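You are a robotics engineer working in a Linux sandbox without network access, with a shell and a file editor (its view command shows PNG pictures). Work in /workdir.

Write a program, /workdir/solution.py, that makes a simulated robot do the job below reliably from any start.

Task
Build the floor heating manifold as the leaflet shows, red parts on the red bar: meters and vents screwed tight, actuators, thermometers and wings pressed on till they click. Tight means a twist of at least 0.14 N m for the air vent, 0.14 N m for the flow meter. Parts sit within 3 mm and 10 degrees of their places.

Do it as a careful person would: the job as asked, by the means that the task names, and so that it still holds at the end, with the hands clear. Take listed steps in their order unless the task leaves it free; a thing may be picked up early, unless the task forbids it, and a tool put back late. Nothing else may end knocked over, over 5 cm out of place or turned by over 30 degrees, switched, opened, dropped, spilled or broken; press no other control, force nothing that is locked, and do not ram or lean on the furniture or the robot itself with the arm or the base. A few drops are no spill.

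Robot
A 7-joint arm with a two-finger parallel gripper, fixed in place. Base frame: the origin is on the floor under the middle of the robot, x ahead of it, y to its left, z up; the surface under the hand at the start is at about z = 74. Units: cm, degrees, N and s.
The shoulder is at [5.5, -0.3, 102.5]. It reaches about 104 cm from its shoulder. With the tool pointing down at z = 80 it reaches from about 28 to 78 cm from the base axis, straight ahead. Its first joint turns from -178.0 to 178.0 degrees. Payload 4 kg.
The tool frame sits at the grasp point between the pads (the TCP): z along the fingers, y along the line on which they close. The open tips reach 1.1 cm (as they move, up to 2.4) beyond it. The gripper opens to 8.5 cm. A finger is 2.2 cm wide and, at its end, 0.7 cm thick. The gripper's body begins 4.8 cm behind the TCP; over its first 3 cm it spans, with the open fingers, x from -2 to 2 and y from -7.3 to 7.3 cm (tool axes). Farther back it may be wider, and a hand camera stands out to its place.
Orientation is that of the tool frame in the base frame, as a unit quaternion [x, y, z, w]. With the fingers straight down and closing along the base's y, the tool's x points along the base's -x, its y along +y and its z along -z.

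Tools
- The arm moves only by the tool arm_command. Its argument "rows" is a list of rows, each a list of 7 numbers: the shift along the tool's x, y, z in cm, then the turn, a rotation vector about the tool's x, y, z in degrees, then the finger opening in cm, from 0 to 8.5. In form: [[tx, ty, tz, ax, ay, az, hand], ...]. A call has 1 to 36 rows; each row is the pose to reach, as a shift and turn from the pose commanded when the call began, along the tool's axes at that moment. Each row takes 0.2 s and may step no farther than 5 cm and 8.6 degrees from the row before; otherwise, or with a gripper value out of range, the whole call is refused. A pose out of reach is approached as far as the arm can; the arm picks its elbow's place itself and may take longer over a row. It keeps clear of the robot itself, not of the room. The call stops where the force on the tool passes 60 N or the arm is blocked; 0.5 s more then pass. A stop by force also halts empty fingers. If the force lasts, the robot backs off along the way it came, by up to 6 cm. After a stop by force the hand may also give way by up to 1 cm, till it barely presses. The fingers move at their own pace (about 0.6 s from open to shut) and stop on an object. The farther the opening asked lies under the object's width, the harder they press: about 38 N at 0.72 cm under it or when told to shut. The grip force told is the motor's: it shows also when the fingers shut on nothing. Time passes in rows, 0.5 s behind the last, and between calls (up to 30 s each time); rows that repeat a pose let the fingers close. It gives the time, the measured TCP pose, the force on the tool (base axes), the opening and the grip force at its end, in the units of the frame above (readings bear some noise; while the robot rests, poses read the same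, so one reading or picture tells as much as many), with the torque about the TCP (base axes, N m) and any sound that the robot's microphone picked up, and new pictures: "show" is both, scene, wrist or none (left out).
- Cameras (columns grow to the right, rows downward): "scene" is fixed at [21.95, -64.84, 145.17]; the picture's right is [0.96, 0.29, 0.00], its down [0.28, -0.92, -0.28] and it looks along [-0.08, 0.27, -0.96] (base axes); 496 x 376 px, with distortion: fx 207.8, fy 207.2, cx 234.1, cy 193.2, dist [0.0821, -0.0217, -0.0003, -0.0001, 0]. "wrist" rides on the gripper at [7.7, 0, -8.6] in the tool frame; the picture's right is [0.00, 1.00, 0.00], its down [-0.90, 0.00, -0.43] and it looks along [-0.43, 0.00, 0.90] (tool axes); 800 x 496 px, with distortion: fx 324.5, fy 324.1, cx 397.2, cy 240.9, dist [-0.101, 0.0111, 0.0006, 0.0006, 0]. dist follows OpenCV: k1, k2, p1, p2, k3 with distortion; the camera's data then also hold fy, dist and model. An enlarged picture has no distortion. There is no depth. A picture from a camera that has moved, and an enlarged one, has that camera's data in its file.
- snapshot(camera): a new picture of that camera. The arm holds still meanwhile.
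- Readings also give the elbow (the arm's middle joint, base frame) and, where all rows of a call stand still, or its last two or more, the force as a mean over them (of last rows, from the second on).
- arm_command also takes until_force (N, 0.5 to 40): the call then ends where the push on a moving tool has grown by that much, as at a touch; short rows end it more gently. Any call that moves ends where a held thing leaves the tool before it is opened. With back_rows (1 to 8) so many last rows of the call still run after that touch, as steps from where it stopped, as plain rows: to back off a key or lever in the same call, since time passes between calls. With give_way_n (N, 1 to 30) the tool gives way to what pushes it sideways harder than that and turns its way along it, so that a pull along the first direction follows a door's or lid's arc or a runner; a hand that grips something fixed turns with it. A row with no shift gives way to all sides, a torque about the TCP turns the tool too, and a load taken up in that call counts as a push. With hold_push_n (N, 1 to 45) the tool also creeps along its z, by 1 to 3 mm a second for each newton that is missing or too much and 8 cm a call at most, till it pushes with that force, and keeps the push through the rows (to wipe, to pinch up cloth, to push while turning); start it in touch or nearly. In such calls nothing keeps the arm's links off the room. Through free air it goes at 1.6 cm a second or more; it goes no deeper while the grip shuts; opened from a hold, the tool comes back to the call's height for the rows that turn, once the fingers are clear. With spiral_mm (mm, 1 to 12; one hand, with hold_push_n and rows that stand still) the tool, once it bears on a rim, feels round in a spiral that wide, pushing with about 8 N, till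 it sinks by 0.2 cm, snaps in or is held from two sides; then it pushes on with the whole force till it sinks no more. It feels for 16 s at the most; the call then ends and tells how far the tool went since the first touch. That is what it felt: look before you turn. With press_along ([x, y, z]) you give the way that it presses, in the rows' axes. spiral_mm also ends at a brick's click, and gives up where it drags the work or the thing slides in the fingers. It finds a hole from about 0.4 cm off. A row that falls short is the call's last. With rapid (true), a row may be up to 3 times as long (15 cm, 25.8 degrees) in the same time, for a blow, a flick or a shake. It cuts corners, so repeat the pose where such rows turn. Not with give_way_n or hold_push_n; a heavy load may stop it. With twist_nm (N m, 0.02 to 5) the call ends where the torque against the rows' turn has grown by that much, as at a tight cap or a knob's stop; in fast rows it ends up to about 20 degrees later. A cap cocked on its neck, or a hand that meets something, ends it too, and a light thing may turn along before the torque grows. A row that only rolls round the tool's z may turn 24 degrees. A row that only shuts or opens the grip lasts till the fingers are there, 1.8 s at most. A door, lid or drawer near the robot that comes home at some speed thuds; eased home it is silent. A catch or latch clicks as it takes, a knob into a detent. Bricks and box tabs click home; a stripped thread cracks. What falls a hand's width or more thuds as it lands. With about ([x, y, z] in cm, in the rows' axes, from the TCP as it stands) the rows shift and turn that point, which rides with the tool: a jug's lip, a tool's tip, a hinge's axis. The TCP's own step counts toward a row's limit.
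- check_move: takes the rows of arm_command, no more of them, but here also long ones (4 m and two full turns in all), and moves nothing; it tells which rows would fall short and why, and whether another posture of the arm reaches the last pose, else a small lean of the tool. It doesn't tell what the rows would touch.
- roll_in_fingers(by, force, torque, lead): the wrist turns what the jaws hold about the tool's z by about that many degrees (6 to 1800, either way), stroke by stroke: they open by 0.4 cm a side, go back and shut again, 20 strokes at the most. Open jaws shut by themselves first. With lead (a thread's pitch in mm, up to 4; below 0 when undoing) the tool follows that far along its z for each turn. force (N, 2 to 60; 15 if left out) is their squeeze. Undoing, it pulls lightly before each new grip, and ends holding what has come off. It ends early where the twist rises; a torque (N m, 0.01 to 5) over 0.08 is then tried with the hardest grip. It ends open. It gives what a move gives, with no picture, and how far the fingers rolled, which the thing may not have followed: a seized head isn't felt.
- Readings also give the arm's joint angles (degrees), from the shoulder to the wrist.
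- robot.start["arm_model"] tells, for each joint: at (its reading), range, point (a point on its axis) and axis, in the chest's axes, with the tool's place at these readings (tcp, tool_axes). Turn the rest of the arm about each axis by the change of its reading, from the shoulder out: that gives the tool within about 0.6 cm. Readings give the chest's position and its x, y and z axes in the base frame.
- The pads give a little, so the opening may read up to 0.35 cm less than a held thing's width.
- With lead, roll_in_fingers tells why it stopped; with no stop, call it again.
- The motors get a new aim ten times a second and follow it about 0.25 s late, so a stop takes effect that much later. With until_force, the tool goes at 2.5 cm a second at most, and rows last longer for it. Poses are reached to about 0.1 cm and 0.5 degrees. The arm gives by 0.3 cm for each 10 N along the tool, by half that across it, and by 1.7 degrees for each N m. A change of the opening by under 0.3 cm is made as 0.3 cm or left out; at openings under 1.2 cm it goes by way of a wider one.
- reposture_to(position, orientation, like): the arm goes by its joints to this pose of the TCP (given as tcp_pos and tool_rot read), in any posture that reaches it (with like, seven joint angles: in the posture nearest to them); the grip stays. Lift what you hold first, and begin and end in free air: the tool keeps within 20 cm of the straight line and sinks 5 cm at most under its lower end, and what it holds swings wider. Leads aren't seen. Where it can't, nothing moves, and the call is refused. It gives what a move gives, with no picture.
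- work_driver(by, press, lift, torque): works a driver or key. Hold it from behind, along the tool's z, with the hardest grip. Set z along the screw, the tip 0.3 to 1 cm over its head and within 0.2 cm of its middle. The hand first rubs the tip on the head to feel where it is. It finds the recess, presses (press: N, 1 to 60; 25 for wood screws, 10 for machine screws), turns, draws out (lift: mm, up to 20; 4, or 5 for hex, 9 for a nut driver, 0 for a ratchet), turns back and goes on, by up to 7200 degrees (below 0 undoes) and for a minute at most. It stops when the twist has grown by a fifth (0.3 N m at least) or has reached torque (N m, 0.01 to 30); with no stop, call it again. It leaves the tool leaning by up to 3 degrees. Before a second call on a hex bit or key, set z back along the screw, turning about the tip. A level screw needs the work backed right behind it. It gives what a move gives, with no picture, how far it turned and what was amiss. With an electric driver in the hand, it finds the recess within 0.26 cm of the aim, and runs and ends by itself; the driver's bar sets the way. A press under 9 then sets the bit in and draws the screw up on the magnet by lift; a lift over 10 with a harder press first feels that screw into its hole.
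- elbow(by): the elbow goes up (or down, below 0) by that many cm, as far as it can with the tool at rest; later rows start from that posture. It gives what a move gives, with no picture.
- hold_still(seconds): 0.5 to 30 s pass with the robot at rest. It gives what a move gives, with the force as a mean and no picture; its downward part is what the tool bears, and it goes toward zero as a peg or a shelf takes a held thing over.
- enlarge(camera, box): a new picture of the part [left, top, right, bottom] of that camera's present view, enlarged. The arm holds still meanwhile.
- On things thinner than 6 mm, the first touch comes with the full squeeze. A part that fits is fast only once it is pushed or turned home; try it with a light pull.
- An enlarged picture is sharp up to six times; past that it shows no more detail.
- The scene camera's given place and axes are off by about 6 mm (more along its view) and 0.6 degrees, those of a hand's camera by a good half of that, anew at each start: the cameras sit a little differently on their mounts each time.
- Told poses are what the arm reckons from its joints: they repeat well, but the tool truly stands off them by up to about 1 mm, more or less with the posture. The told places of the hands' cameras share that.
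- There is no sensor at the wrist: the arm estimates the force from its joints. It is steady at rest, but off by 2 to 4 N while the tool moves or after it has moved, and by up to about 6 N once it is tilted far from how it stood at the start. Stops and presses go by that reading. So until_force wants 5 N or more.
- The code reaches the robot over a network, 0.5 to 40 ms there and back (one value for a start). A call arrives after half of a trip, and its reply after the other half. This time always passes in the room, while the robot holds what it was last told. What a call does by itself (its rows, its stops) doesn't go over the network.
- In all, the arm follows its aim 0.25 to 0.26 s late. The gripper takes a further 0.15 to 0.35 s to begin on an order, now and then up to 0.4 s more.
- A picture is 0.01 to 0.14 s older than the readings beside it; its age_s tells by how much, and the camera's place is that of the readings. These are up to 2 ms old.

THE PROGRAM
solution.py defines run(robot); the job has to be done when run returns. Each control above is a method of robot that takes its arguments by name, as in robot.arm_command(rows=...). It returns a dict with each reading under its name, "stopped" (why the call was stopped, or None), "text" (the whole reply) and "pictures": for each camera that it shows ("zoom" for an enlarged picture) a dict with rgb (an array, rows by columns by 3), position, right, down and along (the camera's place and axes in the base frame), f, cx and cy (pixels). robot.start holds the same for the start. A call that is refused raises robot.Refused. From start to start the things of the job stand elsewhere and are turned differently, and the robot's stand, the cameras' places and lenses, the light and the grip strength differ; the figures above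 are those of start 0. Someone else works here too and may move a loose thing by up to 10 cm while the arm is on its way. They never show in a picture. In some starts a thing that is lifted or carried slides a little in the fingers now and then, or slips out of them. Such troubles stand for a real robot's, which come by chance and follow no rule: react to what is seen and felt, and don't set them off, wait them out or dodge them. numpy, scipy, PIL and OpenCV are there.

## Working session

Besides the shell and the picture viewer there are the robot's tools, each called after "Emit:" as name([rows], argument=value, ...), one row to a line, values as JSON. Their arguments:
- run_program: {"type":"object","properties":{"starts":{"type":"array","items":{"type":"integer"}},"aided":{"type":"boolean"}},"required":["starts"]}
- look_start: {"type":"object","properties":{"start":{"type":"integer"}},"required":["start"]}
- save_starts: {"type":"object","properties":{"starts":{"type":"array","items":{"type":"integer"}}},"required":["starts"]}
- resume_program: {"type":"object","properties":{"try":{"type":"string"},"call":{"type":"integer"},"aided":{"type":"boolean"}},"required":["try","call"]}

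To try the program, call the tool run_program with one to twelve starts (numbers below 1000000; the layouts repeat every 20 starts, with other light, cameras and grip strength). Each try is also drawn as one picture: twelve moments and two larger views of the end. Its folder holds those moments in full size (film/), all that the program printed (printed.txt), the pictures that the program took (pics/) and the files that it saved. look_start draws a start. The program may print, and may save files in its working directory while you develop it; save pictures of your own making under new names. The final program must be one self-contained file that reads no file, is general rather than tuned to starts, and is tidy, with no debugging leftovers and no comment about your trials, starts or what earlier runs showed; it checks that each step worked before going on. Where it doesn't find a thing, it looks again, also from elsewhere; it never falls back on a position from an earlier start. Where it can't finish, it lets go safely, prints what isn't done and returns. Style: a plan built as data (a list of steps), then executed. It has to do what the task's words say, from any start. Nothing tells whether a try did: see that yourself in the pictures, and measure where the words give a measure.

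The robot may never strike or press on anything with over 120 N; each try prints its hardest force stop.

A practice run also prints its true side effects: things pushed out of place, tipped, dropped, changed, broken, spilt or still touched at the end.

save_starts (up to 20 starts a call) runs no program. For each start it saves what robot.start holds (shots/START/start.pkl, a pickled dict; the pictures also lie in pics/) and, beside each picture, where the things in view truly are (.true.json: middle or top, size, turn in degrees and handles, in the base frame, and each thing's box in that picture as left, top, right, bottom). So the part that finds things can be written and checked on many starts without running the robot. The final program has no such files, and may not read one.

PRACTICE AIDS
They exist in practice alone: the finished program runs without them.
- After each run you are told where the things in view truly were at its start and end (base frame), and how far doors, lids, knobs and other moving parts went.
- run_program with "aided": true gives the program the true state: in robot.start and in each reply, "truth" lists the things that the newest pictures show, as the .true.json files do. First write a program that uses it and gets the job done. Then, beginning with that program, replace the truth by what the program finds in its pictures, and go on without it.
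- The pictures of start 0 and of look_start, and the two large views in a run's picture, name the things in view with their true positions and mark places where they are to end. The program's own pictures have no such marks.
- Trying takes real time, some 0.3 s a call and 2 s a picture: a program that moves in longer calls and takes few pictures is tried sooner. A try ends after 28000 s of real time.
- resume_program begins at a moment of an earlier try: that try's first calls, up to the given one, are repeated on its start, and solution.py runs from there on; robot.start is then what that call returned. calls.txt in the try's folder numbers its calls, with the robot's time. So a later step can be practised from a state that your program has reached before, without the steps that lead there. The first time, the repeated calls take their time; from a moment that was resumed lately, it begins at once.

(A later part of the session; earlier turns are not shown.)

Emit:
run_program(starts=[5,1,13], aided=true)

```text
start 5: the program ran to its end; ended at 425 s after 172 calls; force stops 0; side effects: none; picture: runs/013_start5/film.png
truly, at the start (base frame, cm): heating manifold middle [53.2, -7.3, 78.1], turned -88.0 degrees; locking ring middle [54.9, 30.9, 75.2], turned -92.0 degrees; valve insert middle [48.4, -31.9, 76.1], turned 54.0 degrees; locking ring middle [45.9, 18.8, 75.2], turned 96.0 degrees; valve insert middle [50.3, -45.3, 76.0], turned 99.0 degrees; valve insert middle [57.9, -46.9, 76.0], turned -18.0 degrees; locking ring middle [50.6, 29.6, 75.2], turned -93.0 degrees; air vent middle [42.2, 30.2, 76.2], turned -78.0 degrees; flow meter middle [64.9, 34.6, 75.6], turned -3.0 degrees; pipe thermometer middle [39.6, 21.6, 76.0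], turned 14.0 degrees; air vent middle [39.4, -40.2, 77.4], turned -142.0 degrees; pipe thermometer middle [51.1, -51.4, 76.0], turned 64.0 degrees; valve actuator middle [44.7, -50.3, 76.6], turned 77.0 degrees; valve wing middle [67.4, -44.7, 74.9], turned 114.0 degrees; valve actuator middle [58.0, -32.5, 77.4], turned -90.0 degrees; flow meter middle [58.0, 24.5, 77.7], turned -90.0 degrees
truly, at the end (base frame, cm): heating manifold middle [53.2, -7.3, 78.1], turned -89.0 degrees; locking ring middle [54.9, 30.9, 75.2], turned -92.0 degrees; locking ring middle [45.9, 18.8, 75.2], turned 96.0 degrees; locking ring middle [50.6, 29.6, 75.2], turned -93.0 degrees; air vent middle [42.4, 29.9, 76.2], turned -51.0 degrees; flow meter middle [51.8, 16.8, 77.6], turned 100.0 degrees; pipe thermometer middle [39.6, 21.6, 76.0], turned 14.0 degrees; air vent middle [39.4, -40.2, 77.4], turned -142.0 degrees; pipe thermometer middle [51.1, -51.4, 76.0], turned 64.0 degrees; valve actuator middle [44.7, -50.3, 76.6], turned 77.0 degrees; valve actuator middle [58.0, -32.5, 77.4], turned -90.0 degrees; flow meter middle [48.1, -5.0, 84.0], turned -114.0 degrees; valve wing middle [66.6, 17.9, 74.9], turned -127.0 degrees; valve actuator middle [60.1, -39.2, 76.6], turned 68.0 degrees; flow meter middle [55.1, 35.4, 75.8], turned -76.0 degrees; supply parts board middle [50.5, 24.5, 74.8], turned -90.0 degrees
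CRASH f.robot, control)(**arguments)
                 ~~~~~~~~~~~~~~~~~~~~~~~~~~~~^^^^^^^^^^^^^
  File "solution.py", line 2101, in f
    if DEV['t'] > DEV.get('limit', 3500): raise TimeoutError('dev limit')
                                          ^^^^^^^^^^^^^^^^^^^^^^^^^^^^^^^
TimeoutError: dev limit

start 1: the program ran to its end; ended at 424 s after 178 calls; force stops 0; side effects: heat meter2 is still touched; picture: runs/013_start1/film.png
truly, at the start (base frame, cm): heating manifold middle [52.8, -5.3, 78.1], turned -5.0 degrees; locking ring middle [67.2, 39.1, 74.6], turned -168.0 degrees; valve insert middle [49.4, -24.8, 76.0], turned -55.0 degrees; locking ring middle [49.6, 30.0, 75.2], turned -94.0 degrees; valve insert middle [41.9, -40.7, 76.0], turned -19.0 degrees; valve insert middle [49.0, -33.3, 76.1], turned 151.0 degrees; locking ring middle [49.1, 22.0, 75.2], turned -94.0 degrees; air vent middle [44.2, 24.3, 76.2], turned -160.0 degrees; flow meter middle [54.7, 40.5, 75.8], turned 3.0 degrees; pipe thermometer middle [56.3, 31.6, 76.0], turned 74.0 degrees; air vent middle [38.4, -33.5, 76.2], turned 81.0 degrees; pipe thermometer middle [39.6, -26.2, 76.0], turned 116.0 degrees; valve actuator middle [55.9, -44.3, 77.4], turned -93.0 degrees; valve wing middle [64.4, -40.3, 74.9], turned -76.0 degrees; valve actuator middle [56.8, -28.3, 77.4], turned -93.0 degrees; flow meter middle [64.0, 30.3, 75.6], turned 43.0 degrees
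truly, at the end (base frame, cm): heating manifold middle [52.8, -5.3, 78.1], turned -5.0 degrees; locking ring middle [67.2, 39.1, 74.6], turned -168.0 degrees; valve insert middle [49.4, -24.8, 76.0], turned -55.0 degrees; locking ring middle [49.6, 30.0, 75.2], turned -94.0 degrees; valve insert middle [41.9, -40.7, 76.0], turned -19.0 degrees; valve insert middle [49.0, -33.3, 76.1], turned 151.0 degrees; locking ring middle [49.1, 22.0, 75.2], turned -94.0 degrees; air vent middle [44.2, 24.3, 76.2], turned -160.0 degrees; flow meter middle [54.7, 40.5, 75.8], turned 3.0 degrees; pipe thermometer middle [56.3, 31.6, 76.0], turned 74.0 degrees; air vent middle [38.4, -33.5, 76.2], turned 81.0 degrees; pipe thermometer middle [39.6, -26.2, 76.0], turned 116.0 degrees; valve actuator middle [55.9, -44.3, 77.4], turned -93.0 degrees; valve wing middle [64.4, -40.3, 74.9], turned -76.0 degrees; valve actuator middle [56.8, -28.3, 77.4], turned -93.0 degrees; flow meter middle [49.9, -10.1, 84.0], turned 77.0 degrees
CRASH f.robot, control)(**arguments)
                 ~~~~~~~~~~~~~~~~~~~~~~~~~~~~^^^^^^^^^^^^^
  File "solution.py", line 2101, in f
    if DEV['t'] > DEV.get('limit', 3500): raise TimeoutError('dev limit')
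                                          ^^^^^^^^^^^^^^^^^^^^^^^^^^^^^^^
TimeoutError: dev limit

start 13: the program ran to its end; ended at 423 s after 172 calls; force stops 0; side effects: heat meter2 is still touched; picture: runs/013_start13/film.png
truly, at the start (base frame, cm): heating manifold middle [51.2, -0.8, 78.1], turned 174.0 degrees; locking ring middle [67.1, 36.1, 74.6], turned 78.0 degrees; valve insert middle [53.3, -18.8, 76.0], turned -66.0 degrees; locking ring middle [56.5, 37.6, 75.2], turned -18.0 degrees; valve insert middle [54.4, -35.8, 76.0], turned 60.0 degrees; valve insert middle [53.2, -28.0, 76.0], turned 6.0 degrees; locking ring middle [48.8, 26.5, 75.2], turned -89.0 degrees; air vent middle [39.7, 38.5, 76.2], turned 1.0 degrees; flow meter middle [50.9, 34.3, 75.7], turned 10.0 degrees; pipe thermometer middle [41.3, 26.3, 76.0], turned -89.0 degrees; air vent middle [66.7, -26.6, 75.6], turned 13.0 degrees; pipe thermometer middle [35.7, -40.7, 75.5], turned -162.0 degrees; valve actuator middle [59.8, -39.8, 76.6], turned 74.0 degrees; valve wing middle [64.6, -31.9, 75.0], turned -168.0 degrees; valve actuator middle [58.9, -22.2, 76.6], turned -124.0 degrees; flow meter middle [68.0, 45.1, 75.2], turned -15.0 degrees
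truly, at the end (base frame, cm): heating manifold middle [51.2, -0.8, 78.1], turned 174.0 degrees; locking ring middle [67.1, 36.1, 74.6], turned 78.0 degrees; valve insert middle [53.3, -18.8, 76.0], turned -66.0 degrees; locking ring middle [50.8, 39.2, 75.2], turned -18.0 degrees; valve insert middle [54.4, -35.8, 76.0], turned 60.0 degrees; valve insert middle [53.2, -28.0, 76.0], turned 6.0 degrees; locking ring middle [48.8, 26.5, 75.2], turned -89.0 degrees; air vent middle [39.7, 38.5, 76.2], turned 1.0 degrees; flow meter middle [54.2, 3.9, 84.0], turned -154.0 degrees; pipe thermometer middle [41.3, 26.3, 76.0], turned -89.0 degrees; air vent middle [66.7, -26.6, 75.6], turned 13.0 degrees; pipe thermometer middle [35.7, -40.7, 75.5], turned -162.0 degrees; valve actuator middle [59.8, -39.8, 76.6], turned 74.0 degrees; valve wing middle [64.6, -31.9, 75.0], turned -168.0 degrees; valve actuator middle [58.9, -22.2, 76.6], turned -124.0 degrees; flow meter middle [68.0, 45.1, 75.2], turned -15.0 degrees
CRASH f.robot, control)(**arguments)
                 ~~~~~~~~~~~~~~~~~~~~~~~~~~~~^^^^^^^^^^^^^
  File "solution.py", line 2101, in f
    if DEV['t'] > DEV.get('limit', 3500): raise TimeoutError('dev limit')
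                                          ^^^^^^^^^^^^^^^^^^^^^^^^^^^^^^^
TimeoutError: dev limit
```

```bash
cd /workdir; grep -v "  \. " runs/013_start5/log.txt | cut -c1-220 | head -40; grep -n "roll" runs/013_start5/log.txt | cut -c1-220 | head -20
```

```text
  28   47 CAL table 74.05 [-0.24  0.12  0.55 -0.22  0.27  0.18] err [-0.    0.03  0.05] tilt 0/0 yaw -88/-88.0
  36   68 SURVEY [50.46 24.57 74.8 ] (25, 1) 9 [('vent', 42, 30, 90), ('ther', 40, 22, 0), ('mete', 55, 36, 97), ('mete', 65, 35, 80), ('wing', 67, 18, 101), ('ring', 55, 31, 0), ('ring', 51, 30, 0), ('ring', 46, 19, 0),
  46   99 SURVEY [ 50.53 -40.44  74.8 ] (25, 2) 18 [('actu', 45, -50, 90), ('actu', 60, -39, 90), ('actu', 58, -32, 0), ('vent', 39, -40, 0), ('ther', 51, -51, 2), ('wing', 67, -45, 101), ('inse', 58, -47, 0), ('inse', 5
  46   99 STEP flow meter at -5 cm on the red bar
  46   99 PLAN flow meter [58.08 24.57 77.71] tilt 0 -> [48.13 -4.91 81.  ] tilt 0 cost 2.3 w 2.4 o 4.0 lean 0 0
  53  118 CONFIRM True [0.96] moved [-0.11 -0.07  0.  ] err [-0.03 -0.    0.02] tilt 0/0 yaw -46/-90.0
  63  130 LOAD [0.94] moved [-0.   -0.03 -0.04] [0.   0.27 0.  ] err [0.04 0.01 0.04] tilt 0/1 yaw -74/-118.0
  64  130 MANIFOLD [0.88] moved [0.02 0.03 0.04] err [0.03 0.01 0.05] tilt 0/0 yaw -88/-88.0
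 150  376 MANIFOLD [0.92] moved [ 0.01 -0.01 -0.04] err [ 0.02 -0.01  0.05] tilt 0/0 yaw -88/-89.0
 151  376 SEAT 0.09 [0.95, 0.96, 0.99, 0.48] err [0.05 0.05 0.05] tilt 0/0 yaw -73/-114.0
 151  376 DONE flow meter at -5 cm on the red bar
 151  376 STEP flow meter at 0 cm on the red bar
 151  376 PLAN flow meter [64.89 34.72 75.66] tilt 80 -> [51.79 16.8  74.65] tilt 0 cost 25.6 w 2.4 o 4.0 lean -29 49
 154  384 CONFIRM True [0.98] moved [-0.02 -0.02  0.06] err [-0.03  0.11  0.12] tilt 79/79 yaw -109/1.0
 164  410 LOAD [0.88] moved [-0.03 -0.01 -0.01] [-0.01  0.16 -0.3 ] err [-0.02  0.07  0.06] tilt 1/1 yaw 0/98.0
 169  417 PLAN flow meter [51.82 16.86 77.7 ] tilt 0 -> [48.29 -9.94 81.  ] tilt 0 cost 4.0 w 2.4 o 4.0 lean 0 0
 171  421 CRASH Traceback (most recent call last):
  File "solution.py", line 2159, in run
    try: _run(Spy(robot))
         ~~~~^^^^^^^^^^^^
  File "solution.py", line 2081, in run
    fitter.carry_out(step)
    ~~~~~~~~~~~~~~~~^^^^^^
  File "solution.py", line 2119, in g
    try: r = f(self, *a, **k)
             ~^^^^^^^^^^^^^^^
  File "solution.py", line 1888, in carry_out
    self.advance(step)
    ~~~~~~~~~~~~^^^^^^
  File "solution.py", line 2119, in g
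    try: r = f(self, *a, **k)
             ~^^^^^^^^^^^^^^^
  File "solution.py", line 1913, in advance
    if self.pick(move):
       ~~~~~~~~~^^^^^^
  File "solution.py", line 1923, in pick
    arm.travel(raised(part.pose @ grasp.pose, HOVER))
    ~~~~~~~~~~^^^^^^^^^^^^^^^^^^^^^^^^^^^^^^^^^^^^^^^
  File "solution.py", line 2119, in g
    try: r = f(self, *a, **k)
61:  71  145   . roll ('by', 100) ('force', 20) ('torque', 0.22) ('lead', 1.2) [48.2, -4.95, 85.05] F [0.1, -0.7, 0.6] Tz 0.11 g 3.74 j [ 28 -20  46 -77] fingers rolled: 100.0 strokes: 2
70:  80  164   . roll ('by', 100) ('force', 20) ('torque', 0.22) ('lead', 1.2) [48.2, -4.92, 85.05] F [0.8, 0.4, -0.7] Tz 0.07 g 3.74 j [ 29 -21  46 -76] fingers rolled: 100.0 strokes: 2
75:  85  179   . roll ('by', 100) ('force', 20) ('torque', 0.22) ('lead', 1.2) [48.19, -4.92, 85.04] F [0.2, -0.6, 0.9] Tz 0.04 g 3.74 j [ 28 -20  45 -77] fingers rolled: 100.0 strokes: 2
79:  89  194   . roll ('by', 100) ('force', 20) ('torque', 0.22) ('lead', 1.2) [48.18, -4.97, 84.96] F [1.4, -0.5, 1.6] Tz 0.04 g 3.74 j [ 28 -20  45 -77] fingers rolled: 100.0 strokes: 2
83:  93  209   . roll ('by', 100) ('force', 20) ('torque', 0.22) ('lead', 1.2) [48.19, -4.96, 84.88] F [0.5, -0.9, 1.1] Tz 0.05 g 3.74 j [ 29 -21  46 -76] fingers rolled: 100.0 strokes: 2
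91: 101  226   . roll ('by', 100) ('force', 20) ('torque', 0.22) ('lead', 1.2) [48.19, -4.92, 84.9] F [0.6, 0.2, 0.4] Tz 0.18 g 3.74 j [ 29 -20  46 -77] fingers rolled: 100.0 strokes: 2
96: 106  242   . roll ('by', 100) ('force', 20) ('torque', 0.22) ('lead', 1.2) [48.18, -4.94, 84.9] F [0.9, -0.6, 1.0] Tz -0.05 g 3.74 j [ 28 -20  45 -77] fingers rolled: 100.0 strokes: 2
102: 112  259   . roll ('by', 100) ('force', 20) ('torque', 0.22) ('lead', 1.2) [48.19, -4.97, 84.77] F [-0.4, -0.4, 0.6] Tz 0.16 g 3.74 j [ 29 -21  45 -77] fingers rolled: 100.0 strokes: 2
106: 116  273   . roll ('by', 100) ('force', 20) ('torque', 0.22) ('lead', 1.2) [48.18, -4.93, 84.8] F [0.2, -1.0, 1.0] Tz 0.05 g 3.74 j [ 28 -21  45 -77] fingers rolled: 100.0 strokes: 2
110: 120  288   . roll ('by', 100) ('force', 20) ('torque', 0.22) ('lead', 1.2) [48.19, -4.89, 84.75] F [0.8, -0.1, 0.8] Tz 0.09 g 3.74 j [ 28 -20  45 -77] fingers rolled: 100.0 strokes: 2
115: 125  304   . roll ('by', 100) ('force', 20) ('torque', 0.22) ('lead', 1.2) [48.19, -4.94, 84.75] F [0.0, -0.8, -0.3] Tz 0.08 g 3.74 j [ 28 -20  45 -77] fingers rolled: 100.0 strokes: 2
120: 130  319   . roll ('by', 100) ('force', 20) ('torque', 0.22) ('lead', 1.2) [48.17, -4.99, 84.7] F [1.2, -1.7, 1.5] Tz 0.14 g 3.74 j [ 28 -20  45 -77] fingers rolled: 100.0 strokes: 2
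124: 134  334   . roll ('by', 100) ('force', 20) ('torque', 0.22) ('lead', 1.2) [48.19, -4.97, 84.67] F [1.5, -0.7, 0.4] Tz 0.09 g 3.74 j [ 28 -20  45 -77] fingers rolled: 100.0 strokes: 2
128: 138  349   . roll ('by', 100) ('force', 20) ('torque', 0.22) ('lead', 1.2) [48.15, -4.99, 84.6] F [0.8, -1.1, 1.5] Tz 0.05 g 3.74 j [ 28 -21  45 -76] fingers rolled: 100.0 strokes: 2
137: 147  372   . roll ('by', 100) ('force', 20) ('torque', 0.22) ('lead', 1.2) [48.18, -4.97, 84.55] F [0.7, -1.2, 0.8] Tz 0.08 g 3.74 j [  9  -8  42 -23] fingers rolled: 21.0 strokes: 2 stopped: the twist at the wrist 
```

```bash
cd /workdir; for s in 1 13; do grep -v "  \. " runs/013_start$s/log.txt | grep -v "^ *File\|^    \|^$\|SURVEY" | cut -c1-170 | head -24; tail -1 runs/013_start$s/log.txt; done
```

```text
  30   50 CAL table 74.07 [ 0.24 -0.42  0.    0.03  0.13 -0.11] err [0.06 0.09 0.07] tilt 0/0 yaw -5/-5.0
  46   95 STEP flow meter at -5 cm on the red bar
  46   95 PLAN flow meter [63.84 30.4  75.56] tilt 80 -> [50.39 35.69 74.67] tilt 0 cost 27.2 w 2.4 o 3.2 lean 45 -35
  50  110 CONFIRM True [0.88] moved [ 0.08 -0.13 -0.02] err [-0.08 -0.03 -0.06] tilt 81/80 yaw -56/43.0
  60  129 LOAD [0.61, 0.49] moved [ 0.01  0.02 -0.  ] [-0.01  0.    0.17] err [0.12 0.01 0.07] tilt 0/0 yaw 40/132.0
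  63  135 PLAN flow meter [50.38 35.73 77.72] tilt 0 -> [49.96 -9.99 81.02] tilt 0 cost 2.3 w 2.4 o 4.0 lean 0 0
  68  142 CONFIRM True [0.86] moved [-0.11  0.08  0.  ] err [-0.03  0.11  0.12] tilt 0/0 yaw 40/132.0
  78  154 LOAD [0.92] moved [-0.   -0.05 -0.04] [-0.02  0.25 -0.  ] err [0.01 0.03 0.13] tilt 0/0 yaw -19/73.0
  79  154 MANIFOLD [0.88] moved [ 0.   -0.05 -0.09] err [0.06 0.05 0.07] tilt 0/0 yaw -5/-5.0
 162  397 MANIFOLD [0.92] moved [0.02 0.01 0.01] err [0.07 0.06 0.07] tilt 0/0 yaw -5/-5.0
 163  397 SEAT 0.07 [0.94, 0.94, 0.58, 0.53] err [0.08 0.08 0.07] tilt 0/0 yaw -20/77.0
 163  397 DONE flow meter at -5 cm on the red bar
 163  397 STEP flow meter at 0 cm on the red bar
 163  397 PLAN flow meter [58.27 23.96 75.77] tilt 97 -> [53.91 25.9  74.67] tilt 0 cost 29.7 w 2.4 o 3.2 lean 56 -40
 172  412 CONFIRM True [0.82] moved [ 0.08 -0.07  0.  ] err [  3.66 -16.61  -0.03] tilt 97/97 yaw 12/3.0
 177  420 CRASH Traceback (most recent call last):
TimeoutError: dev limit
 177  420 END cpu 30 rss 288
 177  420 END cpu 30 rss 288
  32   52 CAL table 74.07 [-0.09 -0.64 -0.95 -0.06 -0.3  -0.11] err [ 0.12 -0.08  0.07] tilt 0/0 yaw 174/174.0
  46   93 STEP flow meter at -5 cm on the red bar
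  46   93 PLAN flow meter [50.87 34.24 75.77] tilt 97 -> [50.41 34.3  74.67] tilt 0 cost 26.3 w 2.4 o 4.0 lean 57 -40
  50  107 CONFIRM True [0.87] moved [ 0.1  -0.03  0.  ] err [ 0.07 -0.09  0.07] tilt 97/97 yaw 37/10.0
  59  129 LOAD [0.77, 0.63] moved [ 0.14 -0.07 -0.  ] [-0.   -0.12  0.05] err [ 0.01 -0.14  0.02] tilt 0/1 yaw -160/-117.0
  65  137 PLAN flow meter [50.38 34.37 77.72] tilt 0 -> [54.33  3.84 81.02] tilt 0 cost 2.3 w 2.4 o 4.0 lean 0 0
  71  146 CONFIRM True [0.97] moved [0.12 0.14 0.  ] err [0.1  0.01 0.12] tilt 0/0 yaw -160/-117.0
  80  157 LOAD [0.88] moved [ 0.02  0.01 -0.03] [0.01 0.08 0.  ] err [ 0.14 -0.1   0.06] tilt 1/1 yaw 159/-158.0
  81  157 MANIFOLD [0.89] moved [-0.05  0.01  0.06] err [ 0.18 -0.09  0.07] tilt 0/0 yaw 174/174.0
 158  398 MANIFOLD [0.92] moved [ 0.01  0.01 -0.01] err [ 0.17 -0.11  0.07] tilt 0/0 yaw 174/174.0
 159  398 SEAT 0.05 [0.99, 0.99, 0.68, 0.62] err [ 0.16 -0.09  0.07] tilt 0/0 yaw 159/-154.0
 159  398 DONE flow meter at -5 cm on the red bar
 159  398 STEP flow meter at 0 cm on the red bar
 159  398 PLAN flow meter [66.42 27.87 75.19] tilt 97 -> [50.41 32.2  74.67] tilt 0 cost 27.3 w 2.4 o 4.0 lean -46 49
 164  406 CONFIRM True [0.85] moved [ 0.15 -0.24 -0.  ] err [ -1.42 -17.48  -0.01] tilt 97/97 yaw 5/-15.0
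 171  420 CRASH Traceback (most recent call last):
TimeoutError: dev limit
 171  420 END cpu 30 rss 290
 171  420 END cpu 30 rss 290
```

```bash
cd /workdir; sed -n '37,70p' runs/013_start5/log.txt | cut -c1-175; echo; sed -n '129,165p' runs/013_start5/log.txt | cut -c1-175 | grep -v "^ *File\|^    "
```

```text
  47  108   . repo [78.45, -36.43, 128.85] F [2.7, 0.4, 0.7] Tz 0.2 g 8.47 j [  1 100 -44 -98]
  48  112   . repo [89.85, -15.81, 119.82] F [3.9, 1.2, 2.2] Tz -0.05 g 8.47 j [  2  46   7 -47]
  49  115   . repo [58.07, 24.56, 84.87] F [1.5, -0.5, 0.6] Tz -0.02 g 8.47 j [ 0  0 60 -1]
  50  116   . arm_ [58.07, 24.59, 84.15] F [-0.1, -0.9, 0.5] Tz 0.11 g 8.47 j [ 0  0 58 -2]
  51  117   . arm_ [58.09, 24.56, 84.29] F [-0.2, -0.6, 0.4] Tz 0.1 g 8.47 j [ 0  0 60 -1]
  52  118   . arm_ [58.09, 24.56, 84.28] F [-0.2, -0.5, 0.4] Tz 0.1 g 3.99 j [ 0  0 60 -1]
  53  118 CONFIRM True [0.96] moved [-0.11 -0.07  0.  ] err [-0.03 -0.    0.02] tilt 0/0 yaw -46/-90.0
  54  119   . arm_ [57.98, 24.48, 84.26] F [0.9, -0.7, 2.4] Tz 0.07 g 3.99 j [ 0  0 59 -1]
  55  123   . arm_ ('until_force', 7) [57.99, 24.48, 78.21] F [1.0, -0.7, 1.0] Tz 0.16 g 3.99 j [ 0  0 51 -1]
  56  124   . arm_ [57.99, 24.48, 78.21] F [0.9, -0.8, 0.9] Tz 0.14 g 2.48 j [ 0  0 51 -1]
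  57  125   . arm_ [57.93, 24.49, 80.17] F [0.6, -0.9, -0.8] Tz 0.01 g 2.48 j [ 0  0 54 -1]
  58  126   . arm_ [57.96, 24.49, 87.36] F [0.0, -0.7, -1.1] Tz 0.06 g 2.48 j [ 0  0 63 -1]
  59  128   . repo [48.1, -4.9, 90.59] F [0.5, 0.3, -1.7] Tz 0.14 g 2.48 j [ 0  0 53  4]
  60  129   . arm_ [48.14, -4.94, 88.76] F [0.4, -0.8, -0.7] Tz 0.15 g 2.48 j [ 0  0 49  4]
  61  130   . arm_ [48.2, -4.86, 88.95] F [0.0, -1.3, -0.3] Tz 0.16 g 2.48 j [ 0  0 49  4]
  62  130   . arm_ [48.16, -4.91, 88.9] F [1.0, 0.3, 0.1] Tz 0.11 g 2.48 j [ 0  0 50  3]
  63  130 LOAD [0.94] moved [-0.   -0.03 -0.04] [0.   0.27 0.  ] err [0.04 0.01 0.04] tilt 0/1 yaw -74/-118.0
  64  130 MANIFOLD [0.88] moved [0.02 0.03 0.04] err [0.03 0.01 0.05] tilt 0/0 yaw -88/-88.0
  65  131   . arm_ [48.08, -4.98, 88.31] F [-0.5, 0.2, -0.1] Tz 0.01 g 2.48 j [ 0  0 48  4]
  66  132   . arm_ [48.25, -5.0, 88.3] F [0.2, -1.4, -0.2] Tz 0.1 g 2.48 j [ 0  0 49  4]
  67  133   . arm_ [48.17, -4.92, 88.28] F [-0.2, -1.0, -0.1] Tz 0.06 g 2.48 j [ 0  0 49  4]
  68  136   . arm_ ('until_force', 6.0) [48.14, -4.99, 85.08] F [0.7, -0.9, 1.4] Tz 0.02 g 2.48 j [ 0  0 43  4] stopped in row 9: the force on the tool changed by as much as w
  69  137   . arm_ [48.15, -4.98, 85.09] F [1.0, -0.8, 2.2] Tz 0.02 g 3.46 j [ 0  0 43  4]
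  70  138   . arm_ [48.14, -4.99, 85.08] F [0.7, -0.8, 2.3] Tz 0.03 g 3.46 j [ 0  0 43  4]
  71  145   . roll ('by', 100) ('force', 20) ('torque', 0.22) ('lead', 1.2) [48.2, -4.95, 85.05] F [0.1, -0.7, 0.6] Tz 0.11 g 3.74 j [ 28 -20  46 -77] fingers rolled: 100.0 st
  72  147   . arm_ [48.17, -4.98, 91.69] F [0.9, -0.4, -0.4] Tz 0.04 g 3.46 j [ 31 -15  56 -81]
  73  152   . repo [48.17, -4.97, 91.64] F [-0.1, -0.5, 0.7] Tz 0.02 g 3.46 j [ 2 -1 54  4]
  74  152   . arm_ [48.16, -4.9, 84.94] F [-0.2, -0.5, 1.7] Tz 0.12 g 3.46 j [ 2 -1 43  4]
  75  153   . arm_ [48.16, -4.94, 85.02] F [0.6, 0.3, 1.2] Tz 0.07 g 3.46 j [ 2 -1 43  5]
  76  154   . arm_ [48.2, -4.92, 85.14] F [-0.6, -0.8, 0.8] Tz 0.06 g 3.46 j [ 2 -1 44  4]
  77  155   . arm_ [48.12, -5.0, 84.99] F [0.6, -0.3, 0.2] Tz 0.01 g 3.46 j [ 2 -1 43  4]
  78  155   . arm_ [48.19, -4.87, 84.99] F [0.1, -1.5, 0.0] Tz -0.06 g 3.46 j [ 2 -1 43  4]
  79  156   . arm_ [48.12, -4.93, 85.08] F [0.7, -1.8, -1.1] Tz 0.01 g 3.46 j [ 2 -1 44  5]
  80  164   . roll ('by', 100) ('force', 20) ('torque', 0.22) ('lead', 1.2) [48.2, -4.92, 85.05] F [0.8, 0.4, -0.7] Tz 0.07 g 3.74 j [ 29 -21  46 -76] fingers rolled: 100.0 st

 139  350   . arm_ [48.16, -5.06, 91.66] F [-0.4, 0.0, 0.3] Tz 0.12 g 3.46 j [ 32 -16  56 -81]
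 140  355   . repo [48.15, -4.92, 91.61] F [1.1, -0.1, 0.3] Tz -0.01 g 3.46 j [ 0  0 54  4]
 141  356   . arm_ [48.17, -4.99, 84.54] F [1.3, -1.7, 1.0] Tz 0.05 g 3.46 j [ 1  0 42  3]
 142  357   . arm_ [48.13, -5.03, 84.71] F [1.7, -1.5, 0.7] Tz 0.01 g 3.46 j [ 0  0 42  4]
 143  358   . arm_ [48.23, -4.84, 84.58] F [0.9, -0.1, 0.6] Tz 0.05 g 3.46 j [ 0  0 43  3]
 144  358   . arm_ [48.09, -4.89, 84.53] F [1.2, -0.9, 0.3] Tz 0.15 g 3.46 j [ 0  0 42  4]
 145  359   . arm_ [48.2, -4.97, 84.67] F [0.6, -0.1, 1.2] Tz 0.07 g 3.46 j [ 1  0 42  3]
 146  360   . arm_ [48.19, -4.97, 84.56] F [0.0, -1.8, -0.2] Tz 0.02 g 3.46 j [ 0  0 42  4]
 147  372   . roll ('by', 100) ('force', 20) ('torque', 0.22) ('lead', 1.2) [48.18, -4.97, 84.55] F [0.7, -1.2, 0.8] Tz 0.08 g 3.74 j [  9  -8  42 -23] fingers rolled: 21.0 st
 148  373   . arm_ [48.18, -5.0, 91.62] F [0.4, -0.2, -0.4] Tz 0.0 g 3.43 j [ 11  -6  54 -25]
 149  376   . repo [48.18, -4.9, 92.69] F [0.5, -1.5, 0.2] Tz 0.03 g 3.43 j [ 1  0 56  4]
 150  376 MANIFOLD [0.92] moved [ 0.01 -0.01 -0.04] err [ 0.02 -0.01  0.05] tilt 0/0 yaw -88/-89.0
 151  376 SEAT 0.09 [0.95, 0.96, 0.99, 0.48] err [0.05 0.05 0.05] tilt 0/0 yaw -73/-114.0
 151  376 DONE flow meter at -5 cm on the red bar
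 151  376 STEP flow meter at 0 cm on the red bar
 151  376 PLAN flow meter [64.89 34.72 75.66] tilt 80 -> [51.79 16.8  74.65] tilt 0 cost 25.6 w 2.4 o 4.0 lean -29 49
 152  383   . repo [65.48, 34.48, 83.26] F [2.4, -1.2, 1.7] Tz 0.12 g 3.43 j [-1 38 46 97]
 153  384   . arm_ [65.54, 34.55, 83.34] F [1.7, -0.7, 1.3] Tz 0.05 g 4.03 j [-1 38 46 97]
 154  384 CONFIRM True [0.98] moved [-0.02 -0.02  0.06] err [-0.03  0.11  0.12] tilt 79/79 yaw -109/1.0
 155  385   . arm_ [65.5, 34.49, 83.27] F [2.7, 0.5, 0.8] Tz 0.06 g 4.03 j [-2 37 46 98]
 156  389   . arm_ ('until_force', 7) [65.56, 34.45, 77.34] F [1.1, -0.5, 2.2] Tz 0.29 g 4.03 j [ 0 39 41 93]
 157  390   . arm_ [65.56, 34.46, 77.34] F [1.1, -0.4, 2.3] Tz 0.28 g 2.48 j [ 0 39 41 93]
 158  390   . arm_ [65.49, 34.45, 79.36] F [2.4, -1.1, 0.1] Tz 0.15 g 2.48 j [-1 38 43 95]
 159  392   . arm_ [65.56, 34.47, 87.0] F [1.9, 0.0, 0.2] Tz 0.01 g 2.48 j [ -4  36  52 100]
 160  401   . repo [76.86, 53.12, 99.48] F [2.3, 0.3, -0.8] Tz 0.34 g 2.48 j [  3 -55 -18  67]
 161  408   . repo [51.63, 18.5, 86.44] F [2.9, -0.6, 2.7] Tz -0.01 g 2.48 j [  -2 -142  -91   37]
 162  409   . arm_ [51.71, 18.53, 80.25] F [2.1, -0.1, 4.7] Tz 0.02 g 2.48 j [  -3 -141  -87   34]
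 163  410   . arm_ [51.62, 18.47, 80.36] F [2.5, -1.0, 3.2] Tz -0.02 g 2.48 j [  -3 -141  -87   34]
 164  410 LOAD [0.88] moved [-0.03 -0.01 -0.01] [-0.01  0.16 -0.3 ] err [-0.02  0.07  0.06] tilt 1/1 yaw 0/98.0
 165  411   . arm_ [51.63, 18.47, 80.34] F [2.6, -0.4, 2.9] Tz -0.13 g 2.48 j [  -3 -141  -86   33]
 166  414   . arm_ ('until_force', 6.0) [51.66, 18.58, 77.36] F [2.9, -0.4, 4.3] Tz -0.02 g 2.48 j [  -3 -141  -85   31] stopped in row 10: the force on the tool changed by as
 167  415   . arm_ [51.66, 18.54, 77.51] F [1.7, -0.3, 2.1] Tz -0.03 g 2.48 j [  -3 -141  -85   32]
 168  416   . arm_ [51.67, 18.56, 77.55] F [1.8, -0.3, 3.0] Tz -0.05 g 3.46 j [  -3 -141  -85   32]
 169  417   . arm_ [51.63, 18.57, 83.55] F [1.7, -0.7, 3.3] Tz 0.0 g 3.46 j [  -4 -141  -89   35]
 169  417 PLAN flow meter [51.82 16.86 77.7 ] tilt 0 -> [48.29 -9.94 81.  ] tilt 0 cost 4.0 w 2.4 o 4.0 lean 0 0
 170  418   . arm_ [51.6, 18.55, 85.31] F [2.0, -1.2, 2.9] Tz 0.05 g 3.46 j [  -4 -141  -91   36]
 171  421   . repo [77.96, 26.75, 93.64] F [2.9, -0.2, 1.1] Tz 0.23 g 3.46 j [ -3 -94 -44  24]
```

```bash
cd /workdir; ls dev dev/src; wc -l dev/src/*.py; cat dev/build.sh; cat dev/ed.py; cat dev/hooks.py
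```

```text
dev:
base0.py
big.pkl
build.sh
cal.pkl
collect1.py
data.py
ed.py
exp_hand.py
hooks.py
lib.py
meas1.py
meas2.py
meas3.py
meas4.py
mont.py
parts.pkl
src
t1.py
t10.py
t11.py
t2.py
t3.py
t4.py
t5.py
t6.py
t7.py
t8.py
t9.py
tk.py
tune.py
x5.pkl

dev/src:
00_head.py
10_solid.py
20_things.py
25_plan.py
30_vision.py
35_search.py
40_kin.py
45_relief.py
50_arm.py
60_fitter.py
   106 dev/src/00_head.py
   184 dev/src/10_solid.py
   113 dev/src/20_things.py
    96 dev/src/25_plan.py
   329 dev/src/30_vision.py
   254 dev/src/35_search.py
    97 dev/src/40_kin.py
   346 dev/src/45_relief.py
   155 dev/src/50_arm.py
   405 dev/src/60_fitter.py
  2085 total
#!/bin/bash
cd /workdir; cat dev/src/*.py > solution.py
if [ "$1" != final ]; then cat dev/hooks.py >> solution.py; [ -n "$1" ] && echo "$1" >> solution.py; fi
python -c "import solution" && wc -l solution.py; rm -rf __pycache__
def sub(f,a,b,n=1):
    import glob
    p=glob.glob('/workdir/dev/src/%s*'%f)[0] if f[0].isdigit() else '/workdir/dev/'+f
    s=open(p).read(); assert a in s,(f,a); open(p,'w').write(s.replace(a,b) if n==0 else s.replace(a,b,n))
def cut(f,a,b,new):
    import glob
    p=glob.glob('/workdir/dev/src/%s*'%f)[0]; s=open(p).read(); i=s.index(a); j=s.index(b,i) if b else len(s); open(p,'w').write(s[:i]+new+s[j:])


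# ======== dev hooks ========
import sys, time, pickle, traceback, os
np.set_printoptions(precision=2, suppress=True, linewidth=250)
DEV = dict(n=0, truth=[], t=0)
def LOG(*a):
    print('%4d %4.0f' % (DEV['n'], DEV['t']), *a, file=DEV['f'], flush=True)
class Spy:
    def __init__(s, r): s.r, s.start, s.Refused = r, r.start, r.Refused
    def __getattr__(s, name):
        def f(**k):
            try: out = getattr(s.r, name)(**k)
            except s.r.Refused as e:
                LOG('REFUSED', name, str(e)[:150], {a: np.round(b, 1) for a, b in k.items() if a != 'rows'}); raise
            if DEV['t'] > DEV.get('limit', 3500): raise TimeoutError('dev limit')
            DEV['n'] += 1; DEV['t'] = out.get('time_s', DEV['t'])
            if out.get('truth'): DEV['truth'] = out['truth']
            if name != 'enlarge':
                extra = [l[:70] for l in out['text'].split('\n') if not l.startswith(('joint', 'elbow', 'chest', 'tool_rot', 'time_s', 'tcp_pos', 'ft_', 'finger_gap', 'grasp_force', 'mean', 'truth'))]
                opts = {a: b for a, b in k.items() if a not in ('rows', 'position', 'orientation', 'like')}
                LOG('  .', name[:4], *opts.items(), out['tcp_pos'], 'F', out['ft_force'], 'Tz', out['ft_torque'][2], 'g', out['finger_gap'], 'j', np.round(out['joint angles']).astype(int)[[2, 4, 5, 6]], *extra)
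            return out
        return f
def versus(b, name):
    T = [t for t in DEV['truth'] if t['name'].split()[-1] == name.split()[-1]]
    c = b.centre if name != 'manifold' else apply(b.pose, [-2.5, 0, 4.1])
    t = min(T, key=lambda t: np.linalg.norm(t['centre'] - c), default=None)
    return '' if t is None else 'err %s tilt %.0f/%s yaw %.0f/%s' % (c - t['centre'], b.tilt, t['tilt'], heading(b.pose[:3, 0]), t['yaw'])
def wrapm(cls, name, before=None, after=None):
    f = getattr(cls, name)
    def g(self, *a, **k):
        if before: before(self, *a, **k)
        try: r = f(self, *a, **k)
        except Trouble as e:
            if not hasattr(e, 'seen'): LOG('TROUBLE in', name, ':', e); e.seen = 1
            raise
        if after: after(self, r, *a, **k)
        return r
    setattr(cls, name, g)
_fit = fit
def fit(views, bodies, others=(), *a, **k):
    p0 = bodies[0].pose; s = _fit(views, bodies, others, *a, **k); DEV['fits'] = (DEV.get('fits', []) + [round(s, 2)])[-6:]
    DEV['last'] = (views, bodies, others); return s
def shot(tag, bodies=None):
    views, B, others = DEV['last']; v = views[0]; im = v.rgb[..., ::-1].copy()
    for p in Outline(v, bodies or B, [], 0.2, 0.2).pixels: cv2.circle(im, tuple((p * 8).round().astype(int).tolist()), 10, (0, 255, 0), -1, cv2.LINE_AA, 3)
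    cv2.imwrite('d%04d_%s.jpg' % (DEV['n'], tag), im, [1, 80])
    pickle.dump(dict(jpg=cv2.imencode('.jpg', v.rgb, [1, 95])[1], told=v.told, eye=(v.eye.mount, v.eye.tint), f=v.focal, mid=v.middle, tool=v.fingers.pose, gap=DEV['arm'].gap, truth=DEV['truth'], before=DEV.get('before'), room=roomstate(DEV['arm'].room)), open('d%04d_%s.pkl' % (DEV['n'], tag), 'wb'))
def roomstate(r):
    return dict(table=r.table, manifold=r.manifold.pose, leaflet=r.leaflet.pose, trays={c: t.pose for c, t in r.trays.items()}, rag=r.rag.astype(np.float32), loose=[(p.kind.name, p.pose) for p in r.loose], mounted=[(p.kind.name, p.pose) for p in r.mounted])
def reset(s, *a, **k): DEV['fits'] = []
def pre(part): DEV['fits'] = []; DEV['before'] = (part.kind.name, part.pose)
sg = lambda T: int(angle_between(T[:3, 2], -UP) * np.sign(T[2, 0]))
wrapm(Scout, 'calibrate', after=lambda s, r, *a: LOG('CAL table %.2f' % s.room.table, untwist(s.arm.eye.mount), versus(s.room.manifold, 'manifold')))
wrapm(Scout, 'survey', after=lambda s, r, c, *a: LOG('SURVEY', c, a, len(s.room.loose), [(p.kind.name.split()[-1][:4], *p.centre[:2].round().astype(int).tolist(), round(p.tilt)) for p in s.room.loose if np.linalg.norm(p.centre - c) < 32]))
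wrapm(Scout, 'confirm', lambda s, p: pre(p), lambda s, r, p: (LOG('CONFIRM', r, DEV['fits'], 'moved', p.centre - apply(DEV['before'][1], p.shape.centre), versus(p, p.kind.name)), shot('confirm')))
def _load(s, r):
    L = s.arm.load; b = Body(L.shape, s.arm.tool @ L.pose)
    LOG('LOAD', DEV['fits'], 'moved', L.centre - apply(DEV['before'][1], L.shape.centre), untwist(L.pose @ inverse(DEV['before'][1]))[3:], versus(b, L.kind.name)); shot('load', [b])
wrapm(Scout, 'measure_load', lambda s: pre(s.arm.load), _load)
wrapm(Scout, 'measure_manifold', lambda s, *a: (reset(s), DEV.update(before=('manifold', s.room.manifold.pose))), lambda s, r, *a: (LOG('MANIFOLD', DEV['fits'], 'moved', untwist(inverse(DEV['before'][1]) @ s.room.manifold.pose)[[0, 1, 5]], versus(s.room.manifold, 'manifold')), shot('man')))
wrapm(Scout, 'height_on_seat', after=lambda s, r, st: (LOG('SEAT', r if r is None else round(r, 2), DEV['fits'][1:], versus(st.part, st.kind.name)), shot('seat', [st.part])))
wrapm(Fitter, 'plan', after=lambda s, m, st: LOG('PLAN', m.part.kind.name, m.part.centre, 'tilt %.0f' % m.part.tilt, '->', m.goal[:3, 3], 'tilt %.0f' % angle_between(m.goal[:3, 2], UP), 'cost %.1f w %.1f o %.1f' % (m.cost, m.grasp.width, m.grasp.opening), 'lean', sg(m.part.pose @ m.grasp.pose), sg(m.goal @ m.grasp.pose)))
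wrapm(Fitter, 'carry_out', lambda s, st: LOG('STEP', st), lambda s, r, st: LOG('DONE', st))
for _n in ('advance', 'make_fast'): wrapm(Fitter, _n)
wrapm(Arm, 'travel')
_init = Arm.__init__
def _arm(s, *a): _init(s, *a); DEV['arm'] = s
Arm.__init__ = _arm
_run = run
def run(robot):
    DEV['f'] = open('log.txt', 'w'); t0 = time.process_time()
    try: _run(Spy(robot))
    except Exception: LOG('CRASH', traceback.format_exc()); print('CRASH', traceback.format_exc()[-300:])
    import resource; LOG('END cpu %.0f rss %d' % (time.process_time() - t0, resource.getrusage(0).ru_maxrss / 1000))
```

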